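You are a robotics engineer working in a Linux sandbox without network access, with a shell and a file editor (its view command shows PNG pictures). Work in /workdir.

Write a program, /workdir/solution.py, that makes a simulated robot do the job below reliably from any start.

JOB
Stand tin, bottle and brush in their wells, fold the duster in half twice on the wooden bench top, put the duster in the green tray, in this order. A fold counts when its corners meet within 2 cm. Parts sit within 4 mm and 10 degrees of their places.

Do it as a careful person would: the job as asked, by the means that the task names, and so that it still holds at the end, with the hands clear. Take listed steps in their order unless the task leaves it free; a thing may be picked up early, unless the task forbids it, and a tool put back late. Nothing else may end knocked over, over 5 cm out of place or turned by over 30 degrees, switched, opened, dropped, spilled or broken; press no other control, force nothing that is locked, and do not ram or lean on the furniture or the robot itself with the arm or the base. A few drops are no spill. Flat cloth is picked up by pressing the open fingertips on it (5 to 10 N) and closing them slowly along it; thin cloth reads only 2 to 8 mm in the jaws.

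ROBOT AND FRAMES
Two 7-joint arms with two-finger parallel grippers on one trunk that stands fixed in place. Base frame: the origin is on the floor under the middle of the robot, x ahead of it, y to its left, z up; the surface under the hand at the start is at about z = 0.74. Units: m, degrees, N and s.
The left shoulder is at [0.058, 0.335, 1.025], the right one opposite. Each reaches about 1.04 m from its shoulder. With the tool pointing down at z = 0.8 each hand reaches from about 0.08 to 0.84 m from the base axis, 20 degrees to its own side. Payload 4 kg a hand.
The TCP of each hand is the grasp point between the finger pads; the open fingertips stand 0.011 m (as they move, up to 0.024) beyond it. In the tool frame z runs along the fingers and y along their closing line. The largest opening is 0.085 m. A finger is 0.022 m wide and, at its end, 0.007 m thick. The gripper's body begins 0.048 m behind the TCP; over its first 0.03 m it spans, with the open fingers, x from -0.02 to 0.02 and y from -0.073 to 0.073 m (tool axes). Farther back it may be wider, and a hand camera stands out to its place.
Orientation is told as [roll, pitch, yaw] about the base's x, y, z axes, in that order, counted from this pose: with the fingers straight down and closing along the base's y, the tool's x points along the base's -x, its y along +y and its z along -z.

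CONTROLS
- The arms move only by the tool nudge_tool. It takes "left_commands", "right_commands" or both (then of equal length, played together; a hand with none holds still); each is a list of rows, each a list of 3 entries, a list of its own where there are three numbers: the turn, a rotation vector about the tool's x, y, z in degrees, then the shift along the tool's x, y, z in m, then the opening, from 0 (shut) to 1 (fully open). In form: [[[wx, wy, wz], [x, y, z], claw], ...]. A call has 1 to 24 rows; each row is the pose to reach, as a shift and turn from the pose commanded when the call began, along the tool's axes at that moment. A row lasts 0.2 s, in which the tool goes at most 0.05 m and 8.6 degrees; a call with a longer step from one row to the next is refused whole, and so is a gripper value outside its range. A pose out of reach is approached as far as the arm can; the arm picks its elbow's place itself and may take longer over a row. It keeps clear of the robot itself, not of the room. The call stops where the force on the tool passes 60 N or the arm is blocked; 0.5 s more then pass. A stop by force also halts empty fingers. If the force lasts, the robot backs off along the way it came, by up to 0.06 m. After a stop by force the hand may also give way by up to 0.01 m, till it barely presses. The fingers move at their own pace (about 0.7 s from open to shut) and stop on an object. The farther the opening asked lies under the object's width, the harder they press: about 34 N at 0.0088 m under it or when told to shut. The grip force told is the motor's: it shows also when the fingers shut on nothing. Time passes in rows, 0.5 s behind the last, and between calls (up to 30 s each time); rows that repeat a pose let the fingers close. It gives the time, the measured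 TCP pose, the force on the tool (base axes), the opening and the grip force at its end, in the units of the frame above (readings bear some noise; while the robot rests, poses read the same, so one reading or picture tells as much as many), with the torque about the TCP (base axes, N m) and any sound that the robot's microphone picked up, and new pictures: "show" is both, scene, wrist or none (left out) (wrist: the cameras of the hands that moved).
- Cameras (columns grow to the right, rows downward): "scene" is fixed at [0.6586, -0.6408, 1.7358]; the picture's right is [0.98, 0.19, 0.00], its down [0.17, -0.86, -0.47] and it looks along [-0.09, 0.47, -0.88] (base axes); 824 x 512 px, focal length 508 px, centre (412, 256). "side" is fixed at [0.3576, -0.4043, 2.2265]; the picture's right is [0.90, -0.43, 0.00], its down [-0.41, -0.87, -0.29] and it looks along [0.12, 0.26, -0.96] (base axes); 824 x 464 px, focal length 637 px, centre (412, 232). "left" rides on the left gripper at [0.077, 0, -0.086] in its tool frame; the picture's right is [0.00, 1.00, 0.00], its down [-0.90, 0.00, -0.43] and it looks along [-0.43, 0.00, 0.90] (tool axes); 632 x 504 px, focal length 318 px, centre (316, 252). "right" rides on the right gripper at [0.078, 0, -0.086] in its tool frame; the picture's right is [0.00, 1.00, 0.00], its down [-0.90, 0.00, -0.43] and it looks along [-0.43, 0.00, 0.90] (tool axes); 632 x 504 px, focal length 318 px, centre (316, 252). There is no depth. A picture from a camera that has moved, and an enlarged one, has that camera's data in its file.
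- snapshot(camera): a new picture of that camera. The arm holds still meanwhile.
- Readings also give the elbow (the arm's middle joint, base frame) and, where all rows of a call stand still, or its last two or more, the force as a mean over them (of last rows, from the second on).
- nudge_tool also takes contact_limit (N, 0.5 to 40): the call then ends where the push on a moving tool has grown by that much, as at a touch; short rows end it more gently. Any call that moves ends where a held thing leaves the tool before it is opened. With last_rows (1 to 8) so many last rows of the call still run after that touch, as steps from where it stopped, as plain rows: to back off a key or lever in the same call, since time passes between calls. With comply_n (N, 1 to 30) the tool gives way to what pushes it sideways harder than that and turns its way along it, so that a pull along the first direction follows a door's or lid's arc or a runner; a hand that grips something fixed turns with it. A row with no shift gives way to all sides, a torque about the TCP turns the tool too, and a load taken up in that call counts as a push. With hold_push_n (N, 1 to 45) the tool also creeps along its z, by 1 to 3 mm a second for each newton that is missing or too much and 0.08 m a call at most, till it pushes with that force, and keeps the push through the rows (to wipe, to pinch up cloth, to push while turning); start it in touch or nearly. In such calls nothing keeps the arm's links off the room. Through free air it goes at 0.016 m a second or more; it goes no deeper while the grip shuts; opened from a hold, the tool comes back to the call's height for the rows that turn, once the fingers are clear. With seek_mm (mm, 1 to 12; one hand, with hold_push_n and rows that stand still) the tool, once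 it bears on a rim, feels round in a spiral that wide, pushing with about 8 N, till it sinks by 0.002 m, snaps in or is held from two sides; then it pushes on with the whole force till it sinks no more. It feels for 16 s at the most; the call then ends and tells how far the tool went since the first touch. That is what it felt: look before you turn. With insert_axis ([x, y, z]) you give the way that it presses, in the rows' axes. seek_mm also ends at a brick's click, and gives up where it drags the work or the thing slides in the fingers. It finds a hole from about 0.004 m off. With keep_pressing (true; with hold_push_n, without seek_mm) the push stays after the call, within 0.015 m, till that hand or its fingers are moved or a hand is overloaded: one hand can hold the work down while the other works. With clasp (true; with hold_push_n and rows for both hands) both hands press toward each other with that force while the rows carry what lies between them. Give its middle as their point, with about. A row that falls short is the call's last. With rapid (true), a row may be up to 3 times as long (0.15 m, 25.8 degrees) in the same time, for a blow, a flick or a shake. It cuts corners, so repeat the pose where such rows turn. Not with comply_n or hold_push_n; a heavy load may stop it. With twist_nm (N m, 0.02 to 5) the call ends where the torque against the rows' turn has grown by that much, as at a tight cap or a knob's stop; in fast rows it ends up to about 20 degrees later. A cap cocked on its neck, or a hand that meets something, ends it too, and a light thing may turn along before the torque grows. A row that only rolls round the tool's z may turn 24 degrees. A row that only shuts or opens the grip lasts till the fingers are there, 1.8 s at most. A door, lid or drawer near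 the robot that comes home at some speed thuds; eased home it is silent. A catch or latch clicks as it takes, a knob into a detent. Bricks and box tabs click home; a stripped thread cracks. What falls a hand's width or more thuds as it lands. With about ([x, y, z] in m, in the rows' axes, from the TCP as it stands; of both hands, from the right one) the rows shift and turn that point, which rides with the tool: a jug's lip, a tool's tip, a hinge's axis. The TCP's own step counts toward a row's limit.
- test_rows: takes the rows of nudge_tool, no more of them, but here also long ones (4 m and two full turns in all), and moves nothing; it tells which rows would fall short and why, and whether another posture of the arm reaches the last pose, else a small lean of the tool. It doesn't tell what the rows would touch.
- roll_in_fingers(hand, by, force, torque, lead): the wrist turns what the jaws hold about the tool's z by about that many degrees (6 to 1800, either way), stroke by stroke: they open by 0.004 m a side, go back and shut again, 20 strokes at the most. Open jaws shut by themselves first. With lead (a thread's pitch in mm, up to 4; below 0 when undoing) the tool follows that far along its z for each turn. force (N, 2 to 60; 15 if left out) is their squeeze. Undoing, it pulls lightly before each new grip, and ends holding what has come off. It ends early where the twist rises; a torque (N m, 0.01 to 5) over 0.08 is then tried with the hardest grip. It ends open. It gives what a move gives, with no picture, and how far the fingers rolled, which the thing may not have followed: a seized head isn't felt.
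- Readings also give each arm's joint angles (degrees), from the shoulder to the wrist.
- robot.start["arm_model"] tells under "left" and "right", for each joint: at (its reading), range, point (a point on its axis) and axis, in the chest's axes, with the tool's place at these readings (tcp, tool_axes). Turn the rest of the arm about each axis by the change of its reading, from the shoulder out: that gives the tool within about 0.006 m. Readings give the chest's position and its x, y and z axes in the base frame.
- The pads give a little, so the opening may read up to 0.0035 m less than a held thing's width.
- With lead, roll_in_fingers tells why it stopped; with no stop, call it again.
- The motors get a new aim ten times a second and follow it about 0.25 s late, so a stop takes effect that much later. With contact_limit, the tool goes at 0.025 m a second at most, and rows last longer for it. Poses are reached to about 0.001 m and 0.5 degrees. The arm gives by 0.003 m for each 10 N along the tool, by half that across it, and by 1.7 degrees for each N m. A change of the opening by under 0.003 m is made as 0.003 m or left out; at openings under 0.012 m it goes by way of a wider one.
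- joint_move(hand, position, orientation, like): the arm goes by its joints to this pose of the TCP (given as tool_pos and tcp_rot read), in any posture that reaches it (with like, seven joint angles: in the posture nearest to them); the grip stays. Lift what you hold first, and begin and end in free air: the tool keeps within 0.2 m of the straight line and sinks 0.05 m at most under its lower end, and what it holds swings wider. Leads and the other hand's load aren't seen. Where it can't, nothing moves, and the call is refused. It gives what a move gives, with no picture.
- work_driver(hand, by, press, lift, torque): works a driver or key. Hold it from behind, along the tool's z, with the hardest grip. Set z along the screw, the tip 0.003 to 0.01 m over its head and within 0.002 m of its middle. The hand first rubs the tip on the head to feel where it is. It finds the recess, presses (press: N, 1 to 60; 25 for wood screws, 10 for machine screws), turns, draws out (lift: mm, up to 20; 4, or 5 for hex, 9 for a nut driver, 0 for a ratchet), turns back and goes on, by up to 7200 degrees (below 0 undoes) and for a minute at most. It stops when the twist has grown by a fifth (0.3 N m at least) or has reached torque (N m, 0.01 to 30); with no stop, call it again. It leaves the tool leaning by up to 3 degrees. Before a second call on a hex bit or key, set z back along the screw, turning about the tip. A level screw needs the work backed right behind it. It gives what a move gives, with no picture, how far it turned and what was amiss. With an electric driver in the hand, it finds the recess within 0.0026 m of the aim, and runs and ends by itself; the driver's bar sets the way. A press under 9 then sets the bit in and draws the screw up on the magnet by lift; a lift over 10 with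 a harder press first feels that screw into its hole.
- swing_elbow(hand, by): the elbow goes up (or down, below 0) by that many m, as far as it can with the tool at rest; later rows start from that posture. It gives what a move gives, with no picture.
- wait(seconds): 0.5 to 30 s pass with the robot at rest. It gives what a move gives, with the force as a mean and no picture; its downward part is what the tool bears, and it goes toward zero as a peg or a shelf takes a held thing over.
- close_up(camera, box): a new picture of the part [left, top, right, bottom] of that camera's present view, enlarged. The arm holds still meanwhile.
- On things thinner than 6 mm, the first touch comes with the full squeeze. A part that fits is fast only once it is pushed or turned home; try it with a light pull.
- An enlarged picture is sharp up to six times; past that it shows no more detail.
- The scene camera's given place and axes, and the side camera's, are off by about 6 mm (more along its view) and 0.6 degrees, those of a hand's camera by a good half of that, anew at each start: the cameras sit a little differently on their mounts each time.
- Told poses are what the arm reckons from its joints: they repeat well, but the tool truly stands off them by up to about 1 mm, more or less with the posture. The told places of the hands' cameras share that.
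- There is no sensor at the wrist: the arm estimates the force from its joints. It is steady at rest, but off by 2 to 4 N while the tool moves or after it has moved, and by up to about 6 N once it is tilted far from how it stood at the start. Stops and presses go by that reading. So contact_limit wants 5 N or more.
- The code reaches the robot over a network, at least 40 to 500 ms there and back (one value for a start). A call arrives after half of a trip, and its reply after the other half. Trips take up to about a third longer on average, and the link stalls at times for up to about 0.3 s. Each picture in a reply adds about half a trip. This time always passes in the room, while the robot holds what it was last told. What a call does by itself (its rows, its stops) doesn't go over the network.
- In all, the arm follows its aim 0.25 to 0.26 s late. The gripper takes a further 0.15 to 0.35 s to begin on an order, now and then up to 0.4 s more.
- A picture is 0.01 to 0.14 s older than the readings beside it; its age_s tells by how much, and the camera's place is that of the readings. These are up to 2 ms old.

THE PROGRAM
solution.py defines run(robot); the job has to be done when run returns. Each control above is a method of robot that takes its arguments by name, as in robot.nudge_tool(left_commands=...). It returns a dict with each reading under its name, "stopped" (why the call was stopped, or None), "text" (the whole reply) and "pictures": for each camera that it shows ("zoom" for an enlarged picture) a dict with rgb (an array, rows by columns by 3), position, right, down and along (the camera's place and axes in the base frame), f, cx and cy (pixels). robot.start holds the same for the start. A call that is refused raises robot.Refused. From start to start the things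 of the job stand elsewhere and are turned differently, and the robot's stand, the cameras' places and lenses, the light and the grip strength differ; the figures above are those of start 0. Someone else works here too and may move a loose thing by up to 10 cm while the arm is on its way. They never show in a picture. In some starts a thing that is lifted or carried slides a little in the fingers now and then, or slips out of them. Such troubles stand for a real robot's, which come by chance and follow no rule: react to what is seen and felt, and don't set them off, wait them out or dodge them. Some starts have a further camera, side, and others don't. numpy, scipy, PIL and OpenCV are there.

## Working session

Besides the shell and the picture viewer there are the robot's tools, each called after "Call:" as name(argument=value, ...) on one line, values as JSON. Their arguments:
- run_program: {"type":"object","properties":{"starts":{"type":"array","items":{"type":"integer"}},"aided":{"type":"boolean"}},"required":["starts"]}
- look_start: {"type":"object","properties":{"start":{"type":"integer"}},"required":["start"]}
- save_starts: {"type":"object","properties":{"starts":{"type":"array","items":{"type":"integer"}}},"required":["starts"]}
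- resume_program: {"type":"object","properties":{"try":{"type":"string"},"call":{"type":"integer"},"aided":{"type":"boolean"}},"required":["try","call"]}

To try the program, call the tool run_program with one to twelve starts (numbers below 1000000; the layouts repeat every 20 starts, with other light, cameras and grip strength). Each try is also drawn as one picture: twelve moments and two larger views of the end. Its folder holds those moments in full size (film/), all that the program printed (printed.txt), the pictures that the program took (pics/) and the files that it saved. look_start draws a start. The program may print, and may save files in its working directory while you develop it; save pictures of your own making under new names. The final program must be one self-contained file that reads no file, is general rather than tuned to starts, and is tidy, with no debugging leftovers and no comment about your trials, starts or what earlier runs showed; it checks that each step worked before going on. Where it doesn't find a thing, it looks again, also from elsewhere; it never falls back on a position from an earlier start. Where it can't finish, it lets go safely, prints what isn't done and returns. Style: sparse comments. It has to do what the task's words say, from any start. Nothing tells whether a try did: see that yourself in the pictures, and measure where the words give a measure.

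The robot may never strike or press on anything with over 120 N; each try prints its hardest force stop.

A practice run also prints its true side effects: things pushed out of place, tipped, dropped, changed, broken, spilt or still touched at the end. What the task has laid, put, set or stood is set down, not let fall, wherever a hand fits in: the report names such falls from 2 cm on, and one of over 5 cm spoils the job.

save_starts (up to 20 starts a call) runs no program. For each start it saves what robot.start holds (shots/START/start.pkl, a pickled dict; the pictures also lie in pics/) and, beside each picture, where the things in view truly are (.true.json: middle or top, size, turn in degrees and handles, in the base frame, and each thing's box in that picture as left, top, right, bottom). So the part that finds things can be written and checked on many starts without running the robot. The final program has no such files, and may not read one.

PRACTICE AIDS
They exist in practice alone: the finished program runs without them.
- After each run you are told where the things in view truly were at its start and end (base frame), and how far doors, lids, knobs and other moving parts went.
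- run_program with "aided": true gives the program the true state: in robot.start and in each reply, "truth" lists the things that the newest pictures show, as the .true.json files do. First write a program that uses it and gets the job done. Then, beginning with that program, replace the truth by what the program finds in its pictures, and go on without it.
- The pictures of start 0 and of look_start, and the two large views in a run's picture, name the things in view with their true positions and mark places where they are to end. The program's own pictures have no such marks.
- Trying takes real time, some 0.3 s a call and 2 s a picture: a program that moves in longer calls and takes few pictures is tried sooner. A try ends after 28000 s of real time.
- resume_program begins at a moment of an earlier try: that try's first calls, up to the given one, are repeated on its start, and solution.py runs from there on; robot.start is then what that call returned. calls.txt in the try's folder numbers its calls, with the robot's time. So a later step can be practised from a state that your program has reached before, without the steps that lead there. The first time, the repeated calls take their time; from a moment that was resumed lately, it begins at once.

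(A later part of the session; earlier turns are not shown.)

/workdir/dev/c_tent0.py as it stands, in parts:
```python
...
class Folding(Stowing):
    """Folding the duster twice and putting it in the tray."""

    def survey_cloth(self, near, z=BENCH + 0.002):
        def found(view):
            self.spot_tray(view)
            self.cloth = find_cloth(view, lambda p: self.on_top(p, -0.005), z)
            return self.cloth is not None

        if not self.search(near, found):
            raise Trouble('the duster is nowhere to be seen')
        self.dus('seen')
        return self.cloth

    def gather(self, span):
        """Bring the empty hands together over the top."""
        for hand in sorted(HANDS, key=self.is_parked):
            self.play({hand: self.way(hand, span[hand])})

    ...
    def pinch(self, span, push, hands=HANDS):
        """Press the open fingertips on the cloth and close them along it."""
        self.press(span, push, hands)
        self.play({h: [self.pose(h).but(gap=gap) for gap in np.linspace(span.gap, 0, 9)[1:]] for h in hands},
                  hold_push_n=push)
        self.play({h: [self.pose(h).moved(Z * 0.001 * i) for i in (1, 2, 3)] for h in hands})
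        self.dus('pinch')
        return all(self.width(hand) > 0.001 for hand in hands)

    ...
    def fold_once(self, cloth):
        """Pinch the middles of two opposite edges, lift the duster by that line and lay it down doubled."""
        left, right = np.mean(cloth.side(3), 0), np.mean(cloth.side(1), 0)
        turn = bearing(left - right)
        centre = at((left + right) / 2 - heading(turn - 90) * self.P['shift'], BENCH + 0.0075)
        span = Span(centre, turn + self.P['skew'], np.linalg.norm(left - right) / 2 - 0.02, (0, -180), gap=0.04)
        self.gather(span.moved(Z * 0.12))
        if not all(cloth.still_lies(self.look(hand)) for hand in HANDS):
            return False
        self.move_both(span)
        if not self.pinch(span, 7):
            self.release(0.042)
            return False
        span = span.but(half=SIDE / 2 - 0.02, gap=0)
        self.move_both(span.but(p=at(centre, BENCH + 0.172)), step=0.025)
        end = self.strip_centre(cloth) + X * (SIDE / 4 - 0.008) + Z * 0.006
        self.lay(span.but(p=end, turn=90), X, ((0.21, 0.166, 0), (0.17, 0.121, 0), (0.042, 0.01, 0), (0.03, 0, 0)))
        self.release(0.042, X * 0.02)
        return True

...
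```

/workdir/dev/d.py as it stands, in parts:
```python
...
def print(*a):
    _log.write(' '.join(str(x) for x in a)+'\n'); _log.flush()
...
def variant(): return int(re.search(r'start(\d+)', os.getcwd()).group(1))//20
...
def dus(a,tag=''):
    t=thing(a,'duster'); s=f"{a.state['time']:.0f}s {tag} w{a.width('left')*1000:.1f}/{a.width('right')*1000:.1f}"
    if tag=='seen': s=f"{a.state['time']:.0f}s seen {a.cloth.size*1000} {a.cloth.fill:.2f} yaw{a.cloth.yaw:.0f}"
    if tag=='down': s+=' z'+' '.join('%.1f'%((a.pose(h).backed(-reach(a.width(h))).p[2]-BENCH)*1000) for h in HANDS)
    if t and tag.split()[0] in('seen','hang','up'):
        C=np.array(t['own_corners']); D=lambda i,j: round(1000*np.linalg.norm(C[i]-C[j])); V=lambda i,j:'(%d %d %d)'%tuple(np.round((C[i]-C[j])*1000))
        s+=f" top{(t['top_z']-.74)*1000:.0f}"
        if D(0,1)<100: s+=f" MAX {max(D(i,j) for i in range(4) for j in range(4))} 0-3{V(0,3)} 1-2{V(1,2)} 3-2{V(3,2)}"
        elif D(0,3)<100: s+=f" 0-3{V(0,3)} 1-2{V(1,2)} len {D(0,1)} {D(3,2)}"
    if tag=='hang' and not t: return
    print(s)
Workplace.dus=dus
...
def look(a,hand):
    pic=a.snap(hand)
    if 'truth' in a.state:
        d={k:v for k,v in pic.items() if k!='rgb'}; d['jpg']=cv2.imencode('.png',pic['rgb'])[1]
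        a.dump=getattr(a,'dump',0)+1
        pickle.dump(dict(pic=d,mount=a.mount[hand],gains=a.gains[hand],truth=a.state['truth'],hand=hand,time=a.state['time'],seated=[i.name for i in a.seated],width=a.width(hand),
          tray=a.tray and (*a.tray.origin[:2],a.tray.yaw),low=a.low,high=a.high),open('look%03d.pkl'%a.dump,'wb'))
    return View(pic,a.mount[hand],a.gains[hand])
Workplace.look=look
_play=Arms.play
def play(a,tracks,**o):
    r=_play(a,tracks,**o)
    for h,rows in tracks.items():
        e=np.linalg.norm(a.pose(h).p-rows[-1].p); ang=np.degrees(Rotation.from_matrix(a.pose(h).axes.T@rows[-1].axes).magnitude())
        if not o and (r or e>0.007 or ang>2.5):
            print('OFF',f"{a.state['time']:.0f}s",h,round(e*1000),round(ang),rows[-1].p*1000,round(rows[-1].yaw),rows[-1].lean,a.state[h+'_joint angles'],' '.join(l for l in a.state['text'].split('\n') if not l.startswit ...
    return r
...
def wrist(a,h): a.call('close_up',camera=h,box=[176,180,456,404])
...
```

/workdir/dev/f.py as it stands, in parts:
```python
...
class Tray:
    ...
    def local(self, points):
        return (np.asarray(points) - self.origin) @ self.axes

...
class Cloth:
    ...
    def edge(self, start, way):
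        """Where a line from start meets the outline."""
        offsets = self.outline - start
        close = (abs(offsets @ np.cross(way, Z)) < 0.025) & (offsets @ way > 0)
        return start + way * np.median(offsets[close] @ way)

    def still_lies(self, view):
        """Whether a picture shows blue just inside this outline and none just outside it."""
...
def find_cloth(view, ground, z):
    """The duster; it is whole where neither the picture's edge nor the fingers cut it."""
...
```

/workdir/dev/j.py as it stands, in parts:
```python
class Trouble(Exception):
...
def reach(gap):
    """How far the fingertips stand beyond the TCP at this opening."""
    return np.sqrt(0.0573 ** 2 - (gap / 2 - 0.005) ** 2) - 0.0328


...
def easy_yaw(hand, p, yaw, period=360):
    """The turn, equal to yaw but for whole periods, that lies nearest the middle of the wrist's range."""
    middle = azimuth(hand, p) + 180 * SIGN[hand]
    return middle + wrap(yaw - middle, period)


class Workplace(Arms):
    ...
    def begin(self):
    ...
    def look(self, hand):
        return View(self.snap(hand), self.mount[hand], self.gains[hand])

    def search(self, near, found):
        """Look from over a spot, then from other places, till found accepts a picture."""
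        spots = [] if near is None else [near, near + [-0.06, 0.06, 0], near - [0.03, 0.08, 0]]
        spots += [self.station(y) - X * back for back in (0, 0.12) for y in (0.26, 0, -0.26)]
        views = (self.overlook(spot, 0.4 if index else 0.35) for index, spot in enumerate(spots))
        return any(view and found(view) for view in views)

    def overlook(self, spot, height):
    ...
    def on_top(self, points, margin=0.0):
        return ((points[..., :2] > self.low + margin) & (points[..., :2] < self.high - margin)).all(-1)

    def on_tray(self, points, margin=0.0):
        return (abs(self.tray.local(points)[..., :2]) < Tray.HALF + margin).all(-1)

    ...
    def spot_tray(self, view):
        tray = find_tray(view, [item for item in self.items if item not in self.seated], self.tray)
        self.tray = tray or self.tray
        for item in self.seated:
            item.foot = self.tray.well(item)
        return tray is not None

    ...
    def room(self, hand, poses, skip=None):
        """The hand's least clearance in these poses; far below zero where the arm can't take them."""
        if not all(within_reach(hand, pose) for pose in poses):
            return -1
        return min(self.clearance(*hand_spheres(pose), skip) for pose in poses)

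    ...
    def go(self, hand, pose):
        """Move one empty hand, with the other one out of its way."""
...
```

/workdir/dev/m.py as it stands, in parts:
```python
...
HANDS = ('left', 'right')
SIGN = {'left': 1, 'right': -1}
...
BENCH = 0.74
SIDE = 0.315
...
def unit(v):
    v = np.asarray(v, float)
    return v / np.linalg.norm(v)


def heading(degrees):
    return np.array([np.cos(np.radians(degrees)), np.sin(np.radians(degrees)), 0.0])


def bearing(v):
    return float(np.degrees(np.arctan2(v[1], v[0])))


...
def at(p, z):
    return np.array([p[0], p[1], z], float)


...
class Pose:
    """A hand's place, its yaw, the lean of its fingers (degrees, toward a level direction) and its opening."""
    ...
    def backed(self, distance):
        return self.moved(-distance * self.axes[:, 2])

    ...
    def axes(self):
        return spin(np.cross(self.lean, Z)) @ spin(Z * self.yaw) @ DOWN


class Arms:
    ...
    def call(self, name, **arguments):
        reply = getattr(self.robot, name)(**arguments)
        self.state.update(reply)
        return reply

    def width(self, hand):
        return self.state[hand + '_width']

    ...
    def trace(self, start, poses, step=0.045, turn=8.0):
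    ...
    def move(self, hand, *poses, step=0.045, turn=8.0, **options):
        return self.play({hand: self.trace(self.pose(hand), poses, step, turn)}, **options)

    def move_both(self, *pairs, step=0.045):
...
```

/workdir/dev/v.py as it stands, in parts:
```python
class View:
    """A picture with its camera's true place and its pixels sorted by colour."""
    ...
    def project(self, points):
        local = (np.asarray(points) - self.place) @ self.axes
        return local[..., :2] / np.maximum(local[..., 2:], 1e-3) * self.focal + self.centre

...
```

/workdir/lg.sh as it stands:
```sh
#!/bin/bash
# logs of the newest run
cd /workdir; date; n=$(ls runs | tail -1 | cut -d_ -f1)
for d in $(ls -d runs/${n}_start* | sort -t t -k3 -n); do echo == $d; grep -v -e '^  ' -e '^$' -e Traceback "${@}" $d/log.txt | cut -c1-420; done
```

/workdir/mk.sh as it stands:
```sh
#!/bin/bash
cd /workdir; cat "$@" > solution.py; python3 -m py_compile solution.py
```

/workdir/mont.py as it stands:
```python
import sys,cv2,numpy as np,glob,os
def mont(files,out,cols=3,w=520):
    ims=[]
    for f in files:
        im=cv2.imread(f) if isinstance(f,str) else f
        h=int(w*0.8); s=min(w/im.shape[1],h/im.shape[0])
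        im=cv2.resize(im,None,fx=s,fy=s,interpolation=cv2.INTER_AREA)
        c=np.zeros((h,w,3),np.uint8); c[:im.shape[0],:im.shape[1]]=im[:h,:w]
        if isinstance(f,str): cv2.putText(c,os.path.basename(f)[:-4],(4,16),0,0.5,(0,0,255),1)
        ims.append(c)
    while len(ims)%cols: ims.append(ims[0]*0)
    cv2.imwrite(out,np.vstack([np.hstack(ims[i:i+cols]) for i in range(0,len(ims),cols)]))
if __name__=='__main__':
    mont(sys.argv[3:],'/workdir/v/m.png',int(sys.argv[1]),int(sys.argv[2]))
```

```bash
cd /workdir; ./lg.sh -e ' down ' -e ' laid None'; f=""; for s in 19 39 59 79 99 119; do f="$f $(ls runs/028_start$s/pics/*zoom.png)"; done; python3 mont.py 8 245 $f
```

```text
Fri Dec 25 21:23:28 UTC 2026
== runs/028_start19
{}
13s seen [322.7 311.5] 0.95 yaw3 top22
30s pinch w2.3/2.3
34s hang w2.3/2.3 top187 0-3(-11 5 -2) 1-2(-7 2 0) len 319 316
45s seen [159.6 320.1] 0.98 yaw-0 top10 0-3(-9 2 1) 1-2(-4 2 1) len 318 318
65s pinch w60.1/4.4
67s up w60.1/4.4 top85 0-3(-7 4 1) 1-2(-4 1 1) len 276 273
68s up w60.1/4.4 top42 0-3(-8 3 1) 1-2(-4 1 1) len 279 277
78s pinch w4.4/4.4
81s up w4.4/4.4 top203 MAX 19 0-3(-5 1 2) 1-2(-6 -4 10) 3-2(6 8 2)
85s hang w4.4/4.4 top206 MAX 15 0-3(1 3 2) 1-2(-9 1 5) 3-2(3 -7 2)
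100s seen [161.2 159.3] 0.96 yaw-4 top17 MAX 16 0-3(0 5 1) 1-2(-13 0 -1) 3-2(0 -8 3)
== runs/028_start39
{'tip': 0.014, 'over': 0.01}
12s seen [322.6 309.7] 0.95 yaw3 top22
33s pinch w2.4/2.4
38s hang w2.4/2.4 top188 0-3(-8 7 -2) 1-2(-10 2 1) len 319 314
48s seen [159.  322.4] 0.97 yaw0 top12 0-3(-9 3 1) 1-2(-4 2 1) len 319 318
68s pinch w60.4/4.4
69s up w60.4/4.4 top77 0-3(-4 3 1) 1-2(-3 1 1) len 292 290
70s up w60.4/4.4 top50 0-3(-4 3 1) 1-2(-3 1 1) len 293 291
76s pinch w12.8/4.4
78s up w12.8/4.4 top197 MAX 93 0-3(-45 -1 27) 1-2(-63 19 30) 3-2(-26 42 16)
82s hang w10.4/4.4 top198 MAX 118 0-3(19 62 32) 1-2(37 73 30) 3-2(51 21 14)
97s seen [192.5 175.6] 0.80 yaw-5 top38 MAX 86 0-3(-24 80 -20) 1-2(-10 70 0) 3-2(15 -4 21)
== runs/028_start59
{'lift': 0.075, 'tip': 0.016}
12s seen [323. 311.] 0.95 yaw3 top22
34s pinch w2.3/2.3
39s hang w2.3/2.3 top187 0-3(-11 7 -4) 1-2(-11 1 -1) len 318 312
49s seen [159.  323.1] 0.97 yaw-0 top13 0-3(-8 4 1) 1-2(-5 2 1) len 319 317
64s pinch w59.3/3.1
66s up w59.3/3.1 top98 0-3(-5 4 1) 1-2(-5 2 1) len 263 261
68s up w59.3/3.1 top44 0-3(-5 4 1) 1-2(-4 2 1) len 262 260
88s pinch w3.1/3.1
90s up w3.1/3.1 top197 MAX 52 0-3(-1 20 -10) 1-2(-26 -8 28) 3-2(-25 15 38)
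94s hang w2.9/2.9 top199 MAX 46 0-3(1 -3 -6) 1-2(-19 34 25) 3-2(3 23 34)
110s seen [179.1 164.2] 0.87 yaw-7 top30 MAX 50 0-3(11 0 0) 1-2(-38 33 0) 3-2(-29 24 0)
== runs/028_start79
{'fgap': 0.05, 'lift': 0.065, 'tip': 0.014}
12s seen [321.6 309.4] 0.95 yaw3 top22
35s pinch w2.3/2.3
39s hang w2.3/2.3 top188 0-3(-16 7 -3) 1-2(-13 1 0) len 319 313
50s seen [159.3 322.3] 0.97 yaw0 top13 0-3(-9 3 1) 1-2(-5 2 1) len 318 317
moved?
71s pinch w59.2/5.3
73s up w59.2/5.3 top77 0-3(-7 3 1) 1-2(-4 1 1) len 285 283
75s up w59.2/5.3 top36 0-3(-7 3 1) 1-2(-4 2 1) len 286 285
90s pinch w3.6/5.3
92s up w3.6/5.3 top190 MAX 28 0-3(-12 1 5) 1-2(-9 -20 11) 3-2(6 0 -1)
97s hang w3.6/5.3 top191 MAX 19 0-3(1 2 5) 1-2(-3 11 12) 3-2(5 -2 1)
112s seen [161.4 163.2] 0.95 yaw-0 top21 MAX 20 0-3(-4 5 2) 1-2(-18 8 0) 3-2(-1 -3 3)
== runs/028_start99
{'fgap': 0.06, 'lift': 0.06, 'tip': 0.012, 'stretch': 0.002}
13s seen [322.7 309.7] 0.95 yaw3 top22
32s pinch w2.4/2.4
37s hang w2.4/2.4 top188 0-3(-15 4 0) 1-2(-8 2 0) len 318 316
47s seen [158.  321.1] 0.98 yaw0 top10 0-3(-7 4 1) 1-2(-2 2 1) len 319 317
68s pinch w60.4/6.4
70s up w60.4/3.2 top75 0-3(-5 4 1) 1-2(-2 1 1) len 299 296
72s up w60.4/3.2 top31 0-3(-4 4 1) 1-2(-3 1 1) len 307 304
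78s pinch w3.2/3.2
80s up w3.2/3.2 top190 MAX 38 0-3(-13 0 7) 1-2(-7 -17 8) 3-2(17 12 1)
85s hang w2.8/3.2 top191 MAX 24 0-3(0 10 10) 1-2(-10 7 10) 3-2(0 -12 -1)
100s seen [165.6 166.8] 0.92 yaw-8 top18 MAX 28 0-3(-6 9 2) 1-2(-18 5 -1) 3-2(2 -15 2)
== runs/028_start119
{'fgap': 0.04, 'lift': 0.075, 'tip': 0.018, 'stretch': 0.002}
13s seen [321.7 308.6] 0.95 yaw3 top22
39s pinch w2.5/2.5
44s hang w2.5/2.5 top187 0-3(-16 6 -2) 1-2(-10 2 0) len 318 314
55s seen [159.5 319.9] 0.98 yaw-0 top11 0-3(-8 4 1) 1-2(-4 2 1) len 319 317
74s pinch w60.5/5.5
76s up w60.5/5.5 top87 0-3(-7 3 1) 1-2(-3 2 1) len 273 272
78s up w60.5/5.5 top42 0-3(-7 3 1) 1-2(-3 2 1) len 274 273
93s pinch w4.5/5.5
95s up w4.5/5.5 top192 MAX 25 0-3(-6 9 7) 1-2(-7 -13 13) 3-2(6 2 1)
99s hang w4.5/5.3 top191 MAX 16 0-3(2 1 5) 1-2(-3 7 12) 3-2(4 -4 2)
114s seen [162.4 157.9] 0.96 yaw1 top17 MAX 17 0-3(-3 3 2) 1-2(-17 4 -1) 3-2(-1 -2 2)
```

View /workdir/v/m.png

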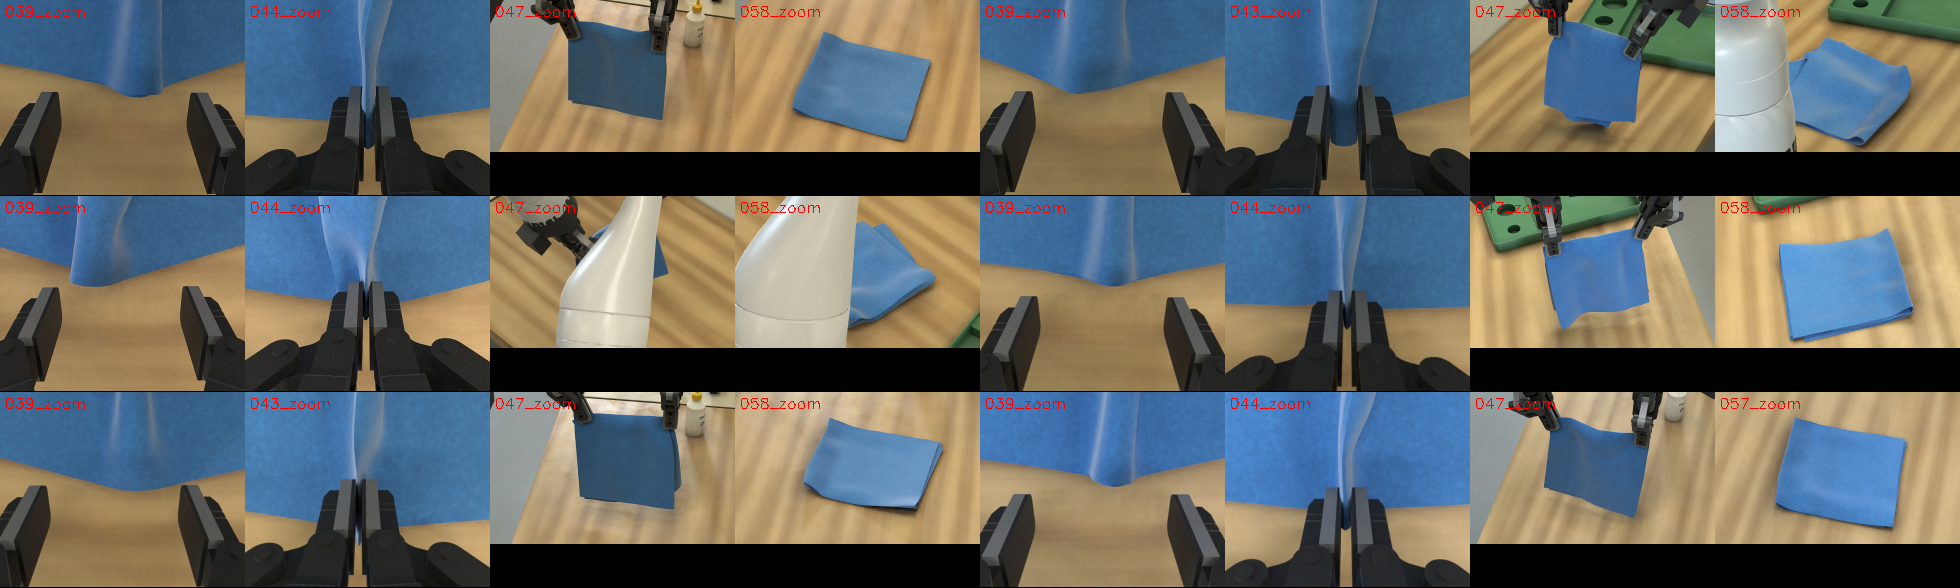

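```bash
cd /workdir; cp dev/c.py dev/c_tent1.py; cat > dev/c.py <<'E'


class Span:
    """The hands on one line of the duster.

    p is the middle between their fingertips and turn the line's bearing from the right hand to the left one. Each
    hand leans toward the other by its splay, and across the line by tilt; a tilted hand keeps its lower finger on it.
    """

    def __init__(self, p, turn, half, yaws, splay=(0, 0), tilt=0, gap=0.0):
        self.p, self.turn, self.half, self.yaws = np.array(p, float), turn, half, yaws
        self.splay, self.tilt, self.gap = splay, tilt, gap

    def but(self, **changes):
        return Span(**{**vars(self), **changes})

    def moved(self, shift):
        return self.but(p=self.p + shift)

    def raised(self, height):
        return self.but(p=at(self.p, BENCH + height))

    @property
    def ahead(self):
        return heading(self.turn - 90)

    def __getitem__(self, hand):
        index, outward = HANDS.index(hand), heading(self.turn) * SIGN[hand]
        pose = Pose(self.p + outward * self.half, self.turn + self.yaws[index],
                    self.ahead * self.tilt - outward * self.splay[index], self.gap)
        closing = pose.axes[:, 1] * np.sign(pose.axes[:, 1] @ self.ahead)
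        return pose.backed(reach(self.gap)).moved(closing * self.gap / 2 * np.clip(self.tilt / 20, 0, 1))

    def drag(self, side, run=0.21):
        """The way down to this line that draws the hanging duster flat on one side of it."""
        track = (run, 0.163, 0), (run - 0.04, 0.118, 0.3), (0.042, 0.01, 1), (0.028, 0, 1), (0, 0, 1)
        return [self.but(tilt=self.tilt * share).moved(self.ahead * side * far + Z * high) for far, high, share in track]


class Folding(Stowing):
    """Folding the duster twice and putting it in the tray."""

    def survey_cloth(self, near, z=BENCH + 0.002):
        def found(view):
            self.spot_tray(view)
            self.cloth = find_cloth(view, lambda p: self.on_top(p, -0.005), z)
            if self.cloth and not self.cloth.whole and (view := self.overlook(self.cloth.centre, 0.4)):
                self.cloth = find_cloth(view, lambda p: self.on_top(p, -0.005), z)
            return self.cloth and self.cloth.whole

        if not self.search(near, found):
            raise Trouble('the duster is nowhere to be seen')
        self.dus('seen')
        return self.cloth

    def follow(self, hands, *spans, step=0.02):
        if len(hands) == 2:
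            return self.move_both(*spans, step=step)
        return self.move(hands[0], *(span[hands[0]] for span in spans), step=step)

    def gather(self, span):
        """Bring the empty hands together over the top."""
        for hand in sorted(HANDS, key=self.is_parked):
            self.play({hand: self.way(hand, span[hand])})

    def has_cloth(self, hands):
        return all(0.0012 < self.width(hand) < 0.012 for hand in hands)

    def pinch(self, hands, span):
        """Press the open fingertips on the cloth and close them along it."""
        self.play({h: [span[h].backed(-0.0017 * i) for i in (1, 2, 3)] for h in hands}, hold_push_n=7.5)
        self.play({h: [self.pose(h).but(gap=gap) for gap in np.linspace(span.gap, 0, 7)[1:]] for h in hands},
                  hold_push_n=7.5)
        self.play({h: [self.pose(h).moved(Z * 0.001 * i) for i in (1, 2, 3)] for h in hands})
        self.dus('pinch')
        return self.has_cloth(hands)

    def shut(self, hand, span):
        self.play({hand: [span.but(gap=gap)[hand] for gap in np.linspace(span.gap, 0, 7)[1:]] + [span.but(gap=0)[hand]]})
        self.dus('shut')
        return self.has_cloth([hand])

    def lay(self, hands, way):
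        lost = self.follow(hands, way[0], step=0.025)
        self.dus('hang')
        lost = lost or self.follow(hands, *way[1:])
        if lost: print('LOST', lost)
        end = way[-1]
        self.follow(hands, end.but(gap=0.015), end.but(gap=0.03), end.but(gap=0.04))
        end = end.but(gap=0.04)
        away = {h: end[h].backed(0.045) if end.tilt else end[h].moved(Z * 0.05 + end.ahead * 0.02) for h in hands}
        self.play({h: self.trace(end[h], [pose], 0.015) + self.trace(pose, [pose.moved(Z * 0.05)]) for h, pose in away.items()})

    def clear_spot(self, x, wanted, behind, beyond, half):
        """The place at x, nearest to y = wanted, with this much bare top about it."""
        swept = np.stack(np.meshgrid(np.linspace(-behind, beyond, 9), np.linspace(-half, half, 9), 0), -1).reshape(-1, 3)
        spots = [np.array([x, y, BENCH]) for y in np.arange(self.low[1] + half + 0.02, self.high[1] - half - 0.02, 0.01)]
        return max(spots, key=lambda p: -abs(p[1] - wanted) - self.on_tray(p + swept, 0.03).sum())

    def fold_once(self, cloth, sure):
        """Pinch the middles of two opposite edges, lift the duster by that line and lay it down doubled."""
        left, right = np.mean(cloth.side(3), 0), np.mean(cloth.side(1), 0)
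        span = Span((left + right) / 2, bearing(left - right), np.linalg.norm(left - right) / 2 - 0.02, (0, -180), gap=0.04)
        self.gather(span.raised(0.13))
        if not (sure or all(cloth.still_lies(self.look(hand)) for hand in HANDS)):
            return cloth.centre
        self.move_both(span.raised(0.0075))
        self.pinch(HANDS, span.raised(0.0075))
        span = span.but(half=SIDE / 2 - 0.02, gap=0)
        self.move_both(span.raised(0.172), step=0.025)
        spot = self.clear_spot(np.clip(0.48, self.low[0] + 0.15, self.high[0] - 0.24), 0.04, 0.13, 0.09, 0.16)
        self.lay(HANDS, span.but(p=spot + X * (SIDE / 4 - 0.008), turn=90).raised(0.006).drag(-1))
        return spot

    def fold_again(self, cloth, sure):
        """Lift the middle of the first fold till a ridge runs across both layers, and fold along that ridge."""
        P = self.P
        near, far = P['hands']
        middle = (np.mean(cloth.side(2), 0) + np.mean(cloth.side(0), 0)) / 2
        across = np.cross(unit(cloth.corners[3] - cloth.corners[2]), Z)
        loose, spine = cloth.edge(middle, -across) + across * P['in0'], cloth.edge(middle, across) - across * 0.012
        span = Span((loose + spine) / 2, bearing(across), np.linalg.norm(spine - loose) / 2, (180, -180), (0, 25), gap=0.04)
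        if near == 'left':
            span = span.but(turn=span.turn + 180, yaws=(0, -360), splay=(25, 0))
        wide = span.but(gap=0.06)
        self.gather({far: span.raised(0.11)[far], near: wide.raised(0.11)[near]})
        if not (sure or all(cloth.still_lies(self.look(hand)) for hand in HANDS)):
            return cloth.centre
        self.move_both({far: span.raised(0.012)[far], near: wide.raised(0.012)[near].backed(0.045)})
        self.pinch([far], span.raised(0.012))
        span = span.but(gap=0)
        self.follow([far], span.raised(P['lift']), span.raised(P['tip'] + P['over']), step=0.012)
        self.wrist(near); self.dus('up')
        self.follow([near], wide.raised(P['tip']))
        self.shut(near, wide.raised(P['tip']))
        span = span.but(half=span.half + P['stretch'])
        self.move_both(span.raised(0.172), step=0.025)
        spot = self.clear_spot(np.clip(0.48, self.low[0] + 0.06, self.high[0] - 0.26), 0.05 if near == 'right' else -0.02, 0.08, 0.22, 0.11)
        self.lay(HANDS, span.but(p=spot, turn=90, tilt=P['tilt']).raised(0.011).drag(1))
        return spot + X * 0.07

    def tray_way(self, hand):
        """The best way for one hand to draw the hanging duster flat into the tray."""
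        options = []
        for side, flip, tilt, run, end in product((90, -90, 180), (0, 180), (40, 32, 24, 16, 8), (0.21, 0.185), (0.072, 0.062)):
            turn = self.tray.yaw + side + 90
            spot = self.tray.middle - heading(turn - 90) * end + Z * 0.009
            way = Span(spot, turn, 0, (easy_yaw(hand, spot, turn + flip) - turn,) * 2, tilt=tilt).drag(1, run)
            way[0] = way[0].moved(Z * 0.02)
            poses = [span[hand] for span in way] + [way[-1].but(gap=0.04)[hand].backed(back) for back in (0, 0.05)]
            merit = min(self.room(hand, poses), 0.012) + 2e-4 * tilt + 0.2 * (run + end)
            options.append((merit - 1e-5 * abs(poses[0].yaw - self.pose(hand).yaw), way, (round(self.room(hand, poses), 4), side, flip, tilt, run, end)))
        print(max(options, key=lambda option: option[0])[2])
        return max(options, key=lambda option: option[0])[1]

    def put_away(self, cloth, sure):
        """Slide one finger under the second fold, grip it and take the duster to the tray."""
        hand, P = 'right', self.P
        along = unit(cloth.corners[0] - cloth.corners[1])
        inward = np.cross(along, Z)
        spot = cloth.edge(cloth.centre, -inward) + inward * P['under']
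        span = Span(spot, bearing(along), 0, (0, -180), tilt=40, gap=0.04).raised(0.006)
        self.go(hand, span.moved(Z * 0.08 - inward * 0.04)[hand])
        if not (sure or cloth.still_lies(self.look(hand))):
            return cloth.centre
        self.follow([hand], span.moved(Z * 0.03 - inward * 0.035), span.moved(-inward * 0.03), step=0.03)
        self.follow([hand], span, step=0.006)
        self.shut(hand, span)
        self.follow([hand], span.but(tilt=0, gap=0).moved(inward * 0.09).raised(0.19))
        self.lay([hand], self.tray_way(hand))
        return self.tray.middle

    def duster(self):
        spot = self.cloth.centre if self.cloth else None
        for step, z in ((self.fold_once, 0.002), (self.fold_again, 0.002), (self.put_away, 0.005)):
            spot = step(self.survey_cloth(spot, BENCH + z), True)
        cloth = self.survey_cloth(spot, BENCH + 0.009)
        print('in tray', self.tray.local(cloth.corners)[:, :2].ravel() * 1000)
E
cat > dev/r5.py <<'E'
def run(robot):
    a=Folding(robot); k=variant()%6
    a.P=dict(hands=('right','left'),in0=0.018,stretch=0.001,tilt=20,lift=0.075,tip=0.009,over=0.004,under=0.009)
    V=[{},dict(tip=0.016,over=0),dict(lift=0.09,tip=0.012,over=0.03),dict(hands=('left','right')),dict(lift=0.065,tilt=30,under=0.014),dict(lift=0.09,tip=0.012,over=0.003,tilt=30,under=0.014)][k]; a.P.update(V); print(V)
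    try:
        a.begin()
        a.duster()
    except Exception: print(traceback.format_exc())
E
python3 - <<'E'
s=open('/workdir/dev/d.py').read()
s=s.replace('''    if tag=='hang' and not t: return''','''    if tag=='hang' and not t: return
    if tag=='seen' and a.cloth.size.max()<0.22: v=a.last_view; c=v.project(a.cloth.centre).astype(int); a.call('close_up',camera=a.last_hand,box=[int(max(c[0]-100,0)),int(max(c[1]-80,0)),int(c[0]+100),int(c[1]+80)])''')
s=s.replace("    return View(pic,a.mount[hand],a.gains[hand])\n","    a.last_hand=hand; a.last_view=View(pic,a.mount[hand],a.gains[hand]); return a.last_view\n")
s=s.replace("    if 'truth' in a.state:\n        d=","    if 'truth' in a.state and 0:\n        d=")
open('/workdir/dev/d.py','w').write(s)
E
./mk.sh dev/m.py dev/v.py dev/f.py dev/j.py dev/c.py dev/d.py dev/r5.py
```

```text
(no output)
```

Call:
run_program(starts=[12,32,52,72,92,112], aided=true)

```text
start 12: the program ran to its end; ended at 116 s after 48 calls; force stops 0; side effects: none; picture: runs/029_start12/film.png
truly, at the start (base frame, m): green tray middle [0.578, -0.259, 0.752], turned -11.0 degrees; polish tin middle [0.668, 0.288, 0.758], turned -98.0 degrees; oil bottle middle [0.441, 0.335, 0.789], turned 40.0 degrees; track brush middle [0.632, 0.363, 0.783], turned 88.0 degrees; duster middle [0.549, 0.067, 0.742], its own corners [[0.375, 0.207, 0.741], [0.407, -0.104, 0.741], [0.724, -0.07, 0.742], [0.689, 0.227, 0.741]], 98% lying open; wooden bench top top [0.562, -0.025, 0.74], turned 90.0 degrees; green tray top [0.539, -0.251, 0.744], turned -11.0 degrees; guide block middle [0.545, 0.455, 0.751], turned -90.0 degrees; guide block middle [0.615, 0.455, 0.751], turned -90.0 degrees; sash stile middle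 [0.615, 0.53, 0.8], turned -180.0 degrees; sash roller middle [0.52, 0.54, 0.758], turned -90.0 degrees; sash stile middle [0.615, 0.615, 0.8], turned -180.0 degrees; dust seal middle [0.44, 0.625, 0.752], turned -90.0 degrees; sash roller middle [0.52, 0.625, 0.758], turned -90.0 degrees
truly, at the end (base frame, m): green tray middle [0.574, -0.266, 0.752], turned -9.0 degrees; polish tin middle [0.668, 0.288, 0.758], turned -98.0 degrees; oil bottle middle [0.441, 0.335, 0.789], turned 40.0 degrees; track brush middle [0.632, 0.363, 0.783], turned 88.0 degrees; duster middle [0.539, -0.267, 0.754], its own corners [[0.467, -0.179, 0.745], [0.516, -0.192, 0.745], [0.506, -0.171, 0.746], [0.488, -0.17, 0.745]], 26% lying open; wooden bench top top [0.562, -0.025, 0.74], turned 90.0 degrees; green tray top [0.535, -0.259, 0.744], turned -9.0 degrees; sash roller middle [0.52, 0.625, 0.758], turned -90.0 degrees; guide block middle [0.545, 0.455, 0.751], turned -90.0 degrees; sash stile middle [0.615, 0.53, 0.8], turned -180.0 degrees; sash stile middle [0.615, 0.615, 0.8], turned -180.0 degrees; guide block middle [0.615, 0.455, 0.751], turned -90.0 degrees; roller carton middle [0.425, -0.51, 0.75], turned 0.0 degrees; rivet carton middle [0.56, -0.51, 0.748], turned 0.0 degrees
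truly, parts that move: brown card box right front ear turns from 90 (shut) to 0 (open) degrees: -0 at the start, -0 to -0 on the way, -0 at the end; brown card box inner wall turns from 90 (shut) to 0 (open) degrees: -0 at the start, -0 to -0 on the way, -0 at the end; brown card box wall top turns from 90 (shut) to 0 (open) degrees: -0 at the start, -0 to -0 on the way, -0 at the end; brown card box front wall turns from 90 (shut) to 0 (open) degrees: -0 at the start, -0 to -0 on the way, -0 at the end; brown card box right side turns from 90 (shut) to 0 (open) degrees: 0 at the start, 0 to 0 on the way, 0 at the end; brown card box left front ear turns from 90 (shut) to 0 (open) degrees: -0 at the start, -0 to -0 on the way, -0 at the end

start 32: the program ran to its end; ended at 118 s after 48 calls; force stops 0; side effects: none; picture: runs/029_start32/film.png
truly, at the start (base frame, m): green tray middle [0.578, -0.258, 0.752], turned -11.0 degrees; polish tin middle [0.668, 0.288, 0.758], turned -98.0 degrees; oil bottle middle [0.441, 0.335, 0.789], turned 40.0 degrees; track brush middle [0.632, 0.363, 0.783], turned 88.0 degrees; duster middle [0.549, 0.067, 0.742], its own corners [[0.375, 0.207, 0.741], [0.407, -0.104, 0.741], [0.724, -0.069, 0.742], [0.689, 0.227, 0.741]], 98% lying open; wooden bench top top [0.562, -0.025, 0.74], turned 90.0 degrees; green tray top [0.539, -0.251, 0.744], turned -11.0 degrees; guide block middle [0.545, 0.455, 0.751], turned -90.0 degrees; guide block middle [0.615, 0.455, 0.751], turned -90.0 degrees; sash stile middle [0.615, 0.53, 0.8], turned -180.0 degrees; rivet carton middle [0.56, -0.51, 0.748], turned 0.0 degrees; roller carton middle [0.425, -0.51, 0.75], turned 0.0 degrees; sash roller middle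 [0.52, 0.54, 0.758], turned -90.0 degrees
truly, at the end (base frame, m): green tray middle [0.578, -0.259, 0.752], turned -10.0 degrees; polish tin middle [0.668, 0.288, 0.758], turned -98.0 degrees; oil bottle middle [0.441, 0.335, 0.789], turned 40.0 degrees; track brush middle [0.632, 0.363, 0.783], turned 88.0 degrees; duster middle [0.535, -0.25, 0.748], its own corners [[0.473, -0.163, 0.754], [0.489, -0.166, 0.745], [0.472, -0.161, 0.749], [0.476, -0.162, 0.753]], 26% lying open; wooden bench top top [0.562, -0.025, 0.74], turned 90.0 degrees; green tray top [0.539, -0.252, 0.744], turned -10.0 degrees; dust seal middle [0.44, 0.625, 0.752], turned -90.0 degrees; sash roller middle [0.52, 0.54, 0.758], turned -90.0 degrees; sash roller middle [0.52, 0.625, 0.758], turned -90.0 degrees; guide block middle [0.545, 0.455, 0.751], turned -90.0 degrees; sash stile middle [0.615, 0.53, 0.8], turned -180.0 degrees; sash stile middle [0.615, 0.615, 0.8], turned -180.0 degrees; roller rail middle [0.405, 0.825, 0.762], turned -90.0 degrees; guide block middle [0.615, 0.455, 0.751], turned -90.0 degrees; roller carton middle [0.425, -0.51, 0.75], turned 0.0 degrees
truly, parts that move: brown card box right front ear turns from 90 (shut) to 0 (open) degrees: -0 at the start, -0 to -0 on the way, -0 at the end; brown card box inner wall turns from 90 (shut) to 0 (open) degrees: -0 at the start, -0 to -0 on the way, -0 at the end; brown card box wall top turns from 90 (shut) to 0 (open) degrees: -0 at the start, -0 to -0 on the way, -0 at the end; brown card box front wall turns from 90 (shut) to 0 (open) degrees: -0 at the start, -0 to -0 on the way, -0 at the end; brown card box right side turns from 90 (shut) to 0 (open) degrees: 0 at the start, 0 to 0 on the way, 0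 at the end; brown card box left front ear turns from 90 (shut) to 0 (open) degrees: -0 at the start, -0 to -0 on the way, -0 at the end

start 52: the program ran to its end; ended at 127 s after 47 calls; force stops 0; side effects: none; picture: runs/029_start52/film.png
truly, at the start (base frame, m): green tray middle [0.578, -0.258, 0.752], turned -11.0 degrees; polish tin middle [0.668, 0.288, 0.758], turned -98.0 degrees; oil bottle middle [0.441, 0.335, 0.789], turned 40.0 degrees; track brush middle [0.632, 0.363, 0.783], turned 88.0 degrees; duster middle [0.549, 0.067, 0.742], its own corners [[0.375, 0.207, 0.741], [0.407, -0.104, 0.741], [0.724, -0.069, 0.742], [0.689, 0.227, 0.741]], 98% lying open; wooden bench top top [0.562, -0.025, 0.74], turned 90.0 degrees; green tray top [0.539, -0.251, 0.744], turned -11.0 degrees; guide block middle [0.545, 0.455, 0.751], turned -90.0 degrees; guide block middle [0.615, 0.455, 0.751], turned -90.0 degrees; sash stile middle [0.615, 0.53, 0.8], turned -180.0 degrees; sash roller middle [0.52, 0.54, 0.758], turned -90.0 degrees; sash stile middle [0.615, 0.615, 0.8], turned -180.0 degrees
truly, at the end (base frame, m): green tray middle [0.578, -0.261, 0.752], turned -10.0 degrees; polish tin middle [0.668, 0.288, 0.758], turned -98.0 degrees; oil bottle middle [0.441, 0.335, 0.789], turned 40.0 degrees; track brush middle [0.632, 0.363, 0.783], turned 88.0 degrees; duster middle [0.554, -0.222, 0.757], its own corners [[0.492, -0.163, 0.745], [0.504, -0.24, 0.745], [0.608, -0.159, 0.741], [0.59, -0.124, 0.796]], 31% lying open; wooden bench top top [0.562, -0.025, 0.74], turned 90.0 degrees; green tray top [0.538, -0.254, 0.744], turned -10.0 degrees; dust seal middle [0.44, 0.625, 0.752], turned -90.0 degrees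; sash roller middle [0.52, 0.54, 0.758], turned -90.0 degrees; sash roller middle [0.52, 0.625, 0.758], turned -90.0 degrees; guide block middle [0.545, 0.455, 0.751], turned -90.0 degrees; sash stile middle [0.615, 0.53, 0.8], turned -180.0 degrees; sash stile middle [0.615, 0.615, 0.8], turned -180.0 degrees; roller rail middle [0.405, 0.825, 0.762], turned -90.0 degrees; guide block middle [0.615, 0.455, 0.751], turned -90.0 degrees; roller carton middle [0.425, -0.51, 0.75], turned 0.0 degrees
truly, parts that move: brown card box right front ear turns from 90 (shut) to 0 (open) degrees: -0 at the start, -0 to -0 on the way, -0 at the end; brown card box inner wall turns from 90 (shut) to 0 (open) degrees: -0 at the start, -0 to -0 on the way, -0 at the end; brown card box wall top turns from 90 (shut) to 0 (open) degrees: -0 at the start, -0 to -0 on the way, -0 at the end; brown card box front wall turns from 90 (shut) to 0 (open) degrees: -0 at the start, -0 to -0 on the way, -0 at the end; brown card box right side turns from 90 (shut) to 0 (open) degrees: 0 at the start, 0 to 0 on the way, 0 at the end; brown card box left front ear turns from 90 (shut) to 0 (open) degrees: -0 at the start, -0 to -0 on the way, -0 at the end

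start 72: the program ran to its end; ended at 125 s after 50 calls; force stops 0; side effects: none; picture: runs/029_start72/film.png
truly, at the start (base frame, m): green tray middle [0.578, -0.259, 0.752], turned -11.0 degrees; polish tin middle [0.668, 0.288, 0.758], turned -98.0 degrees; oil bottle middle [0.441, 0.335, 0.789], turned 40.0 degrees; track brush middle [0.632, 0.363, 0.783], turned 88.0 degrees; duster middle [0.549, 0.067, 0.742], its own corners [[0.375, 0.207, 0.741], [0.407, -0.104, 0.741], [0.724, -0.07, 0.742], [0.689, 0.227, 0.741]], 98% lying open; wooden bench top top [0.562, -0.025, 0.74], turned 90.0 degrees; green tray top [0.539, -0.251, 0.744], turned -11.0 degrees; guide block middle [0.545, 0.455, 0.751], turned -90.0 degrees; guide block middle [0.615, 0.455, 0.751], turned -90.0 degrees; sash stile middle [0.615, 0.53, 0.8], turned -180.0 degrees; sash roller middle [0.52, 0.54, 0.758], turned -90.0 degrees
truly, at the end (base frame, m): green tray middle [0.577, -0.261, 0.752], turned -10.0 degrees; polish tin middle [0.668, 0.288, 0.758], turned -98.0 degrees; oil bottle middle [0.441, 0.335, 0.789], turned 40.0 degrees; track brush middle [0.632, 0.363, 0.783], turned 88.0 degrees; duster middle [0.535, -0.25, 0.749], its own corners [[0.613, -0.192, 0.745], [0.62, -0.186, 0.747], [0.618, -0.177, 0.745], [0.601, -0.174, 0.745]], 27% lying open; wooden bench top top [0.562, -0.025, 0.74], turned 90.0 degrees; green tray top [0.538, -0.254, 0.744], turned -10.0 degrees; dust seal middle [0.44, 0.625, 0.752], turned -90.0 degrees; sash roller middle [0.52, 0.54, 0.758], turned -90.0 degrees; sash roller middle [0.52, 0.625, 0.758], turned -90.0 degrees; guide block middle [0.545, 0.455, 0.751], turned -90.0 degrees; sash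 stile middle [0.615, 0.53, 0.8], turned -180.0 degrees; sash stile middle [0.615, 0.615, 0.8], turned -180.0 degrees; roller rail middle [0.405, 0.825, 0.762], turned -90.0 degrees; guide block middle [0.615, 0.455, 0.751], turned -90.0 degrees; roller carton middle [0.425, -0.51, 0.75], turned 0.0 degrees
truly, parts that move: brown card box right front ear turns from 90 (shut) to 0 (open) degrees: -0 at the start, -0 to -0 on the way, -0 at the end; brown card box inner wall turns from 90 (shut) to 0 (open) degrees: -0 at the start, -0 to -0 on the way, -0 at the end; brown card box wall top turns from 90 (shut) to 0 (open) degrees: -0 at the start, -0 to -0 on the way, -0 at the end; brown card box front wall turns from 90 (shut) to 0 (open) degrees: -0 at the start, -0 to -0 on the way, -0 at the end; brown card box right side turns from 90 (shut) to 0 (open) degrees: 0 at the start, 0 to 0 on the way, 0 at the end; brown card box left front ear turns from 90 (shut) to 0 (open) degrees: -0 at the start, -0 to -0 on the way, -0 at the end

start 92: the program ran to its end; ended at 129 s after 50 calls; force stops 0; side effects: none; picture: runs/029_start92/film.png
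truly, at the start (base frame, m): green tray middle [0.578, -0.258, 0.752], turned -11.0 degrees; polish tin middle [0.668, 0.288, 0.758], turned -98.0 degrees; oil bottle middle [0.441, 0.335, 0.789], turned 40.0 degrees; track brush middle [0.632, 0.363, 0.783], turned 88.0 degrees; duster middle [0.549, 0.067, 0.742], its own corners [[0.375, 0.207, 0.741], [0.407, -0.104, 0.741], [0.724, -0.069, 0.742], [0.689, 0.227, 0.741]], 98% lying open; wooden bench top top [0.562, -0.025, 0.74], turned 90.0 degrees; green tray top [0.539, -0.251, 0.744], turned -11.0 degrees; guide block middle [0.545, 0.455, 0.751], turned -90.0 degrees; guide block middle [0.615, 0.455, 0.751], turned -90.0 degrees; rivet carton middle [0.56, -0.51, 0.748], turned 0.0 degrees; roller carton middle [0.425, -0.51, 0.75], turned 0.0 degrees; sash stile middle [0.615, 0.53, 0.8], turned -180.0 degrees; sash roller middle [0.52, 0.54, 0.758], turned -90.0 degrees
truly, at the end (base frame, m): green tray middle [0.578, -0.258, 0.752], turned -11.0 degrees; polish tin middle [0.668, 0.288, 0.758], turned -98.0 degrees; oil bottle middle [0.441, 0.335, 0.789], turned 40.0 degrees; track brush middle [0.632, 0.363, 0.783], turned 88.0 degrees; duster middle [0.557, -0.235, 0.758], its own corners [[0.451, -0.174, 0.759], [0.484, -0.195, 0.752], [0.658, -0.14, 0.742], [0.651, -0.129, 0.775]], 33% lying open; wooden bench top top [0.562, -0.025, 0.74], turned 90.0 degrees; green tray top [0.539, -0.251, 0.744], turned -11.0 degrees; dust seal middle [0.44, 0.625, 0.752], turned -90.0 degrees; sash roller middle [0.52, 0.54, 0.758], turned -90.0 degrees; sash roller middle [0.52, 0.625, 0.758], turned -90.0 degrees; guide block middle [0.545, 0.455, 0.751], turned -90.0 degrees; sash stile middle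 [0.615, 0.53, 0.8], turned -180.0 degrees; sash stile middle [0.615, 0.615, 0.8], turned -180.0 degrees; roller rail middle [0.405, 0.825, 0.762], turned -90.0 degrees; guide block middle [0.615, 0.455, 0.751], turned -90.0 degrees; roller carton middle [0.425, -0.51, 0.75], turned 0.0 degrees
truly, parts that move: brown card box right front ear turns from 90 (shut) to 0 (open) degrees: -0 at the start, -0 to -0 on the way, -0 at the end; brown card box inner wall turns from 90 (shut) to 0 (open) degrees: -0 at the start, -0 to -0 on the way, -0 at the end; brown card box wall top turns from 90 (shut) to 0 (open) degrees: -0 at the start, -0 to -0 on the way, -0 at the end; brown card box front wall turns from 90 (shut) to 0 (open) degrees: -0 at the start, -0 to -0 on the way, -0 at the end; brown card box right side turns from 90 (shut) to 0 (open) degrees: 0 at the start, 0 to 0 on the way, 0 at the end; brown card box left front ear turns from 90 (shut) to 0 (open) degrees: -0 at the start, -0 to -0 on the way, -0 at the end

start 112: the program ran to its end; ended at 153 s after 52 calls; force stops 0; side effects: none; picture: runs/029_start112/film.png
truly, at the start (base frame, m): green tray middle [0.578, -0.259, 0.752], turned -11.0 degrees; polish tin middle [0.668, 0.288, 0.758], turned -98.0 degrees; oil bottle middle [0.441, 0.335, 0.789], turned 40.0 degrees; track brush middle [0.632, 0.363, 0.783], turned 88.0 degrees; duster middle [0.549, 0.067, 0.742], its own corners [[0.375, 0.207, 0.741], [0.407, -0.104, 0.741], [0.724, -0.07, 0.742], [0.689, 0.227, 0.741]], 98% lying open; wooden bench top top [0.562, -0.025, 0.74], turned 90.0 degrees; green tray top [0.539, -0.251, 0.744], turned -11.0 degrees; guide block middle [0.545, 0.455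, 0.751], turned -90.0 degrees; guide block middle [0.615, 0.455, 0.751], turned -90.0 degrees; sash stile middle [0.615, 0.53, 0.8], turned -180.0 degrees; sash roller middle [0.52, 0.54, 0.758], turned -90.0 degrees; sash stile middle [0.615, 0.615, 0.8], turned -180.0 degrees
truly, at the end (base frame, m): green tray middle [0.577, -0.261, 0.752], turned -10.0 degrees; polish tin middle [0.668, 0.288, 0.758], turned -98.0 degrees; oil bottle middle [0.441, 0.335, 0.789], turned 40.0 degrees; track brush middle [0.632, 0.363, 0.783], turned 88.0 degrees; duster middle [0.543, -0.265, 0.752], its own corners [[0.491, -0.164, 0.746], [0.47, -0.258, 0.745], [0.464, -0.213, 0.746], [0.513, -0.152, 0.752]], 28% lying open; wooden bench top top [0.562, -0.025, 0.74], turned 90.0 degrees; green tray top [0.538, -0.254, 0.744], turned -10.0 degrees; guide block middle [0.545, 0.455, 0.751], turned -90.0 degrees; sash stile middle [0.615, 0.53, 0.8], turned -180.0 degrees; sash stile middle [0.615, 0.615, 0.8], turned -180.0 degrees; guide block middle [0.615, 0.455, 0.751], turned -90.0 degrees; roller carton middle [0.425, -0.51, 0.75], turned 0.0 degrees; rivet carton middle [0.56, -0.51, 0.748], turned 0.0 degrees
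truly, parts that move: brown card box right front ear turns from 90 (shut) to 0 (open) degrees: -0 at the start, -0 to -0 on the way, -0 at the end; brown card box inner wall turns from 90 (shut) to 0 (open) degrees: -0 at the start, -0 to -0 on the way, -0 at the end; brown card box wall top turns from 90 (shut) to 0 (open) degrees: -0 at the start, -0 to -0 on the way, -0 at the end; brown card box front wall turns from 90 (shut) to 0 (open) degrees: -0 at the start, -0 to -0 on the way, -0 at the end; brown card box right side turns from 90 (shut) to 0 (open) degrees: 0 at the start, 0 to 0 on the way, 0 at the end; brown card box left front ear turns from 90 (shut) to 0 (open) degrees: -0 at the start, -0 to -0 on the way, -0 at the end
```

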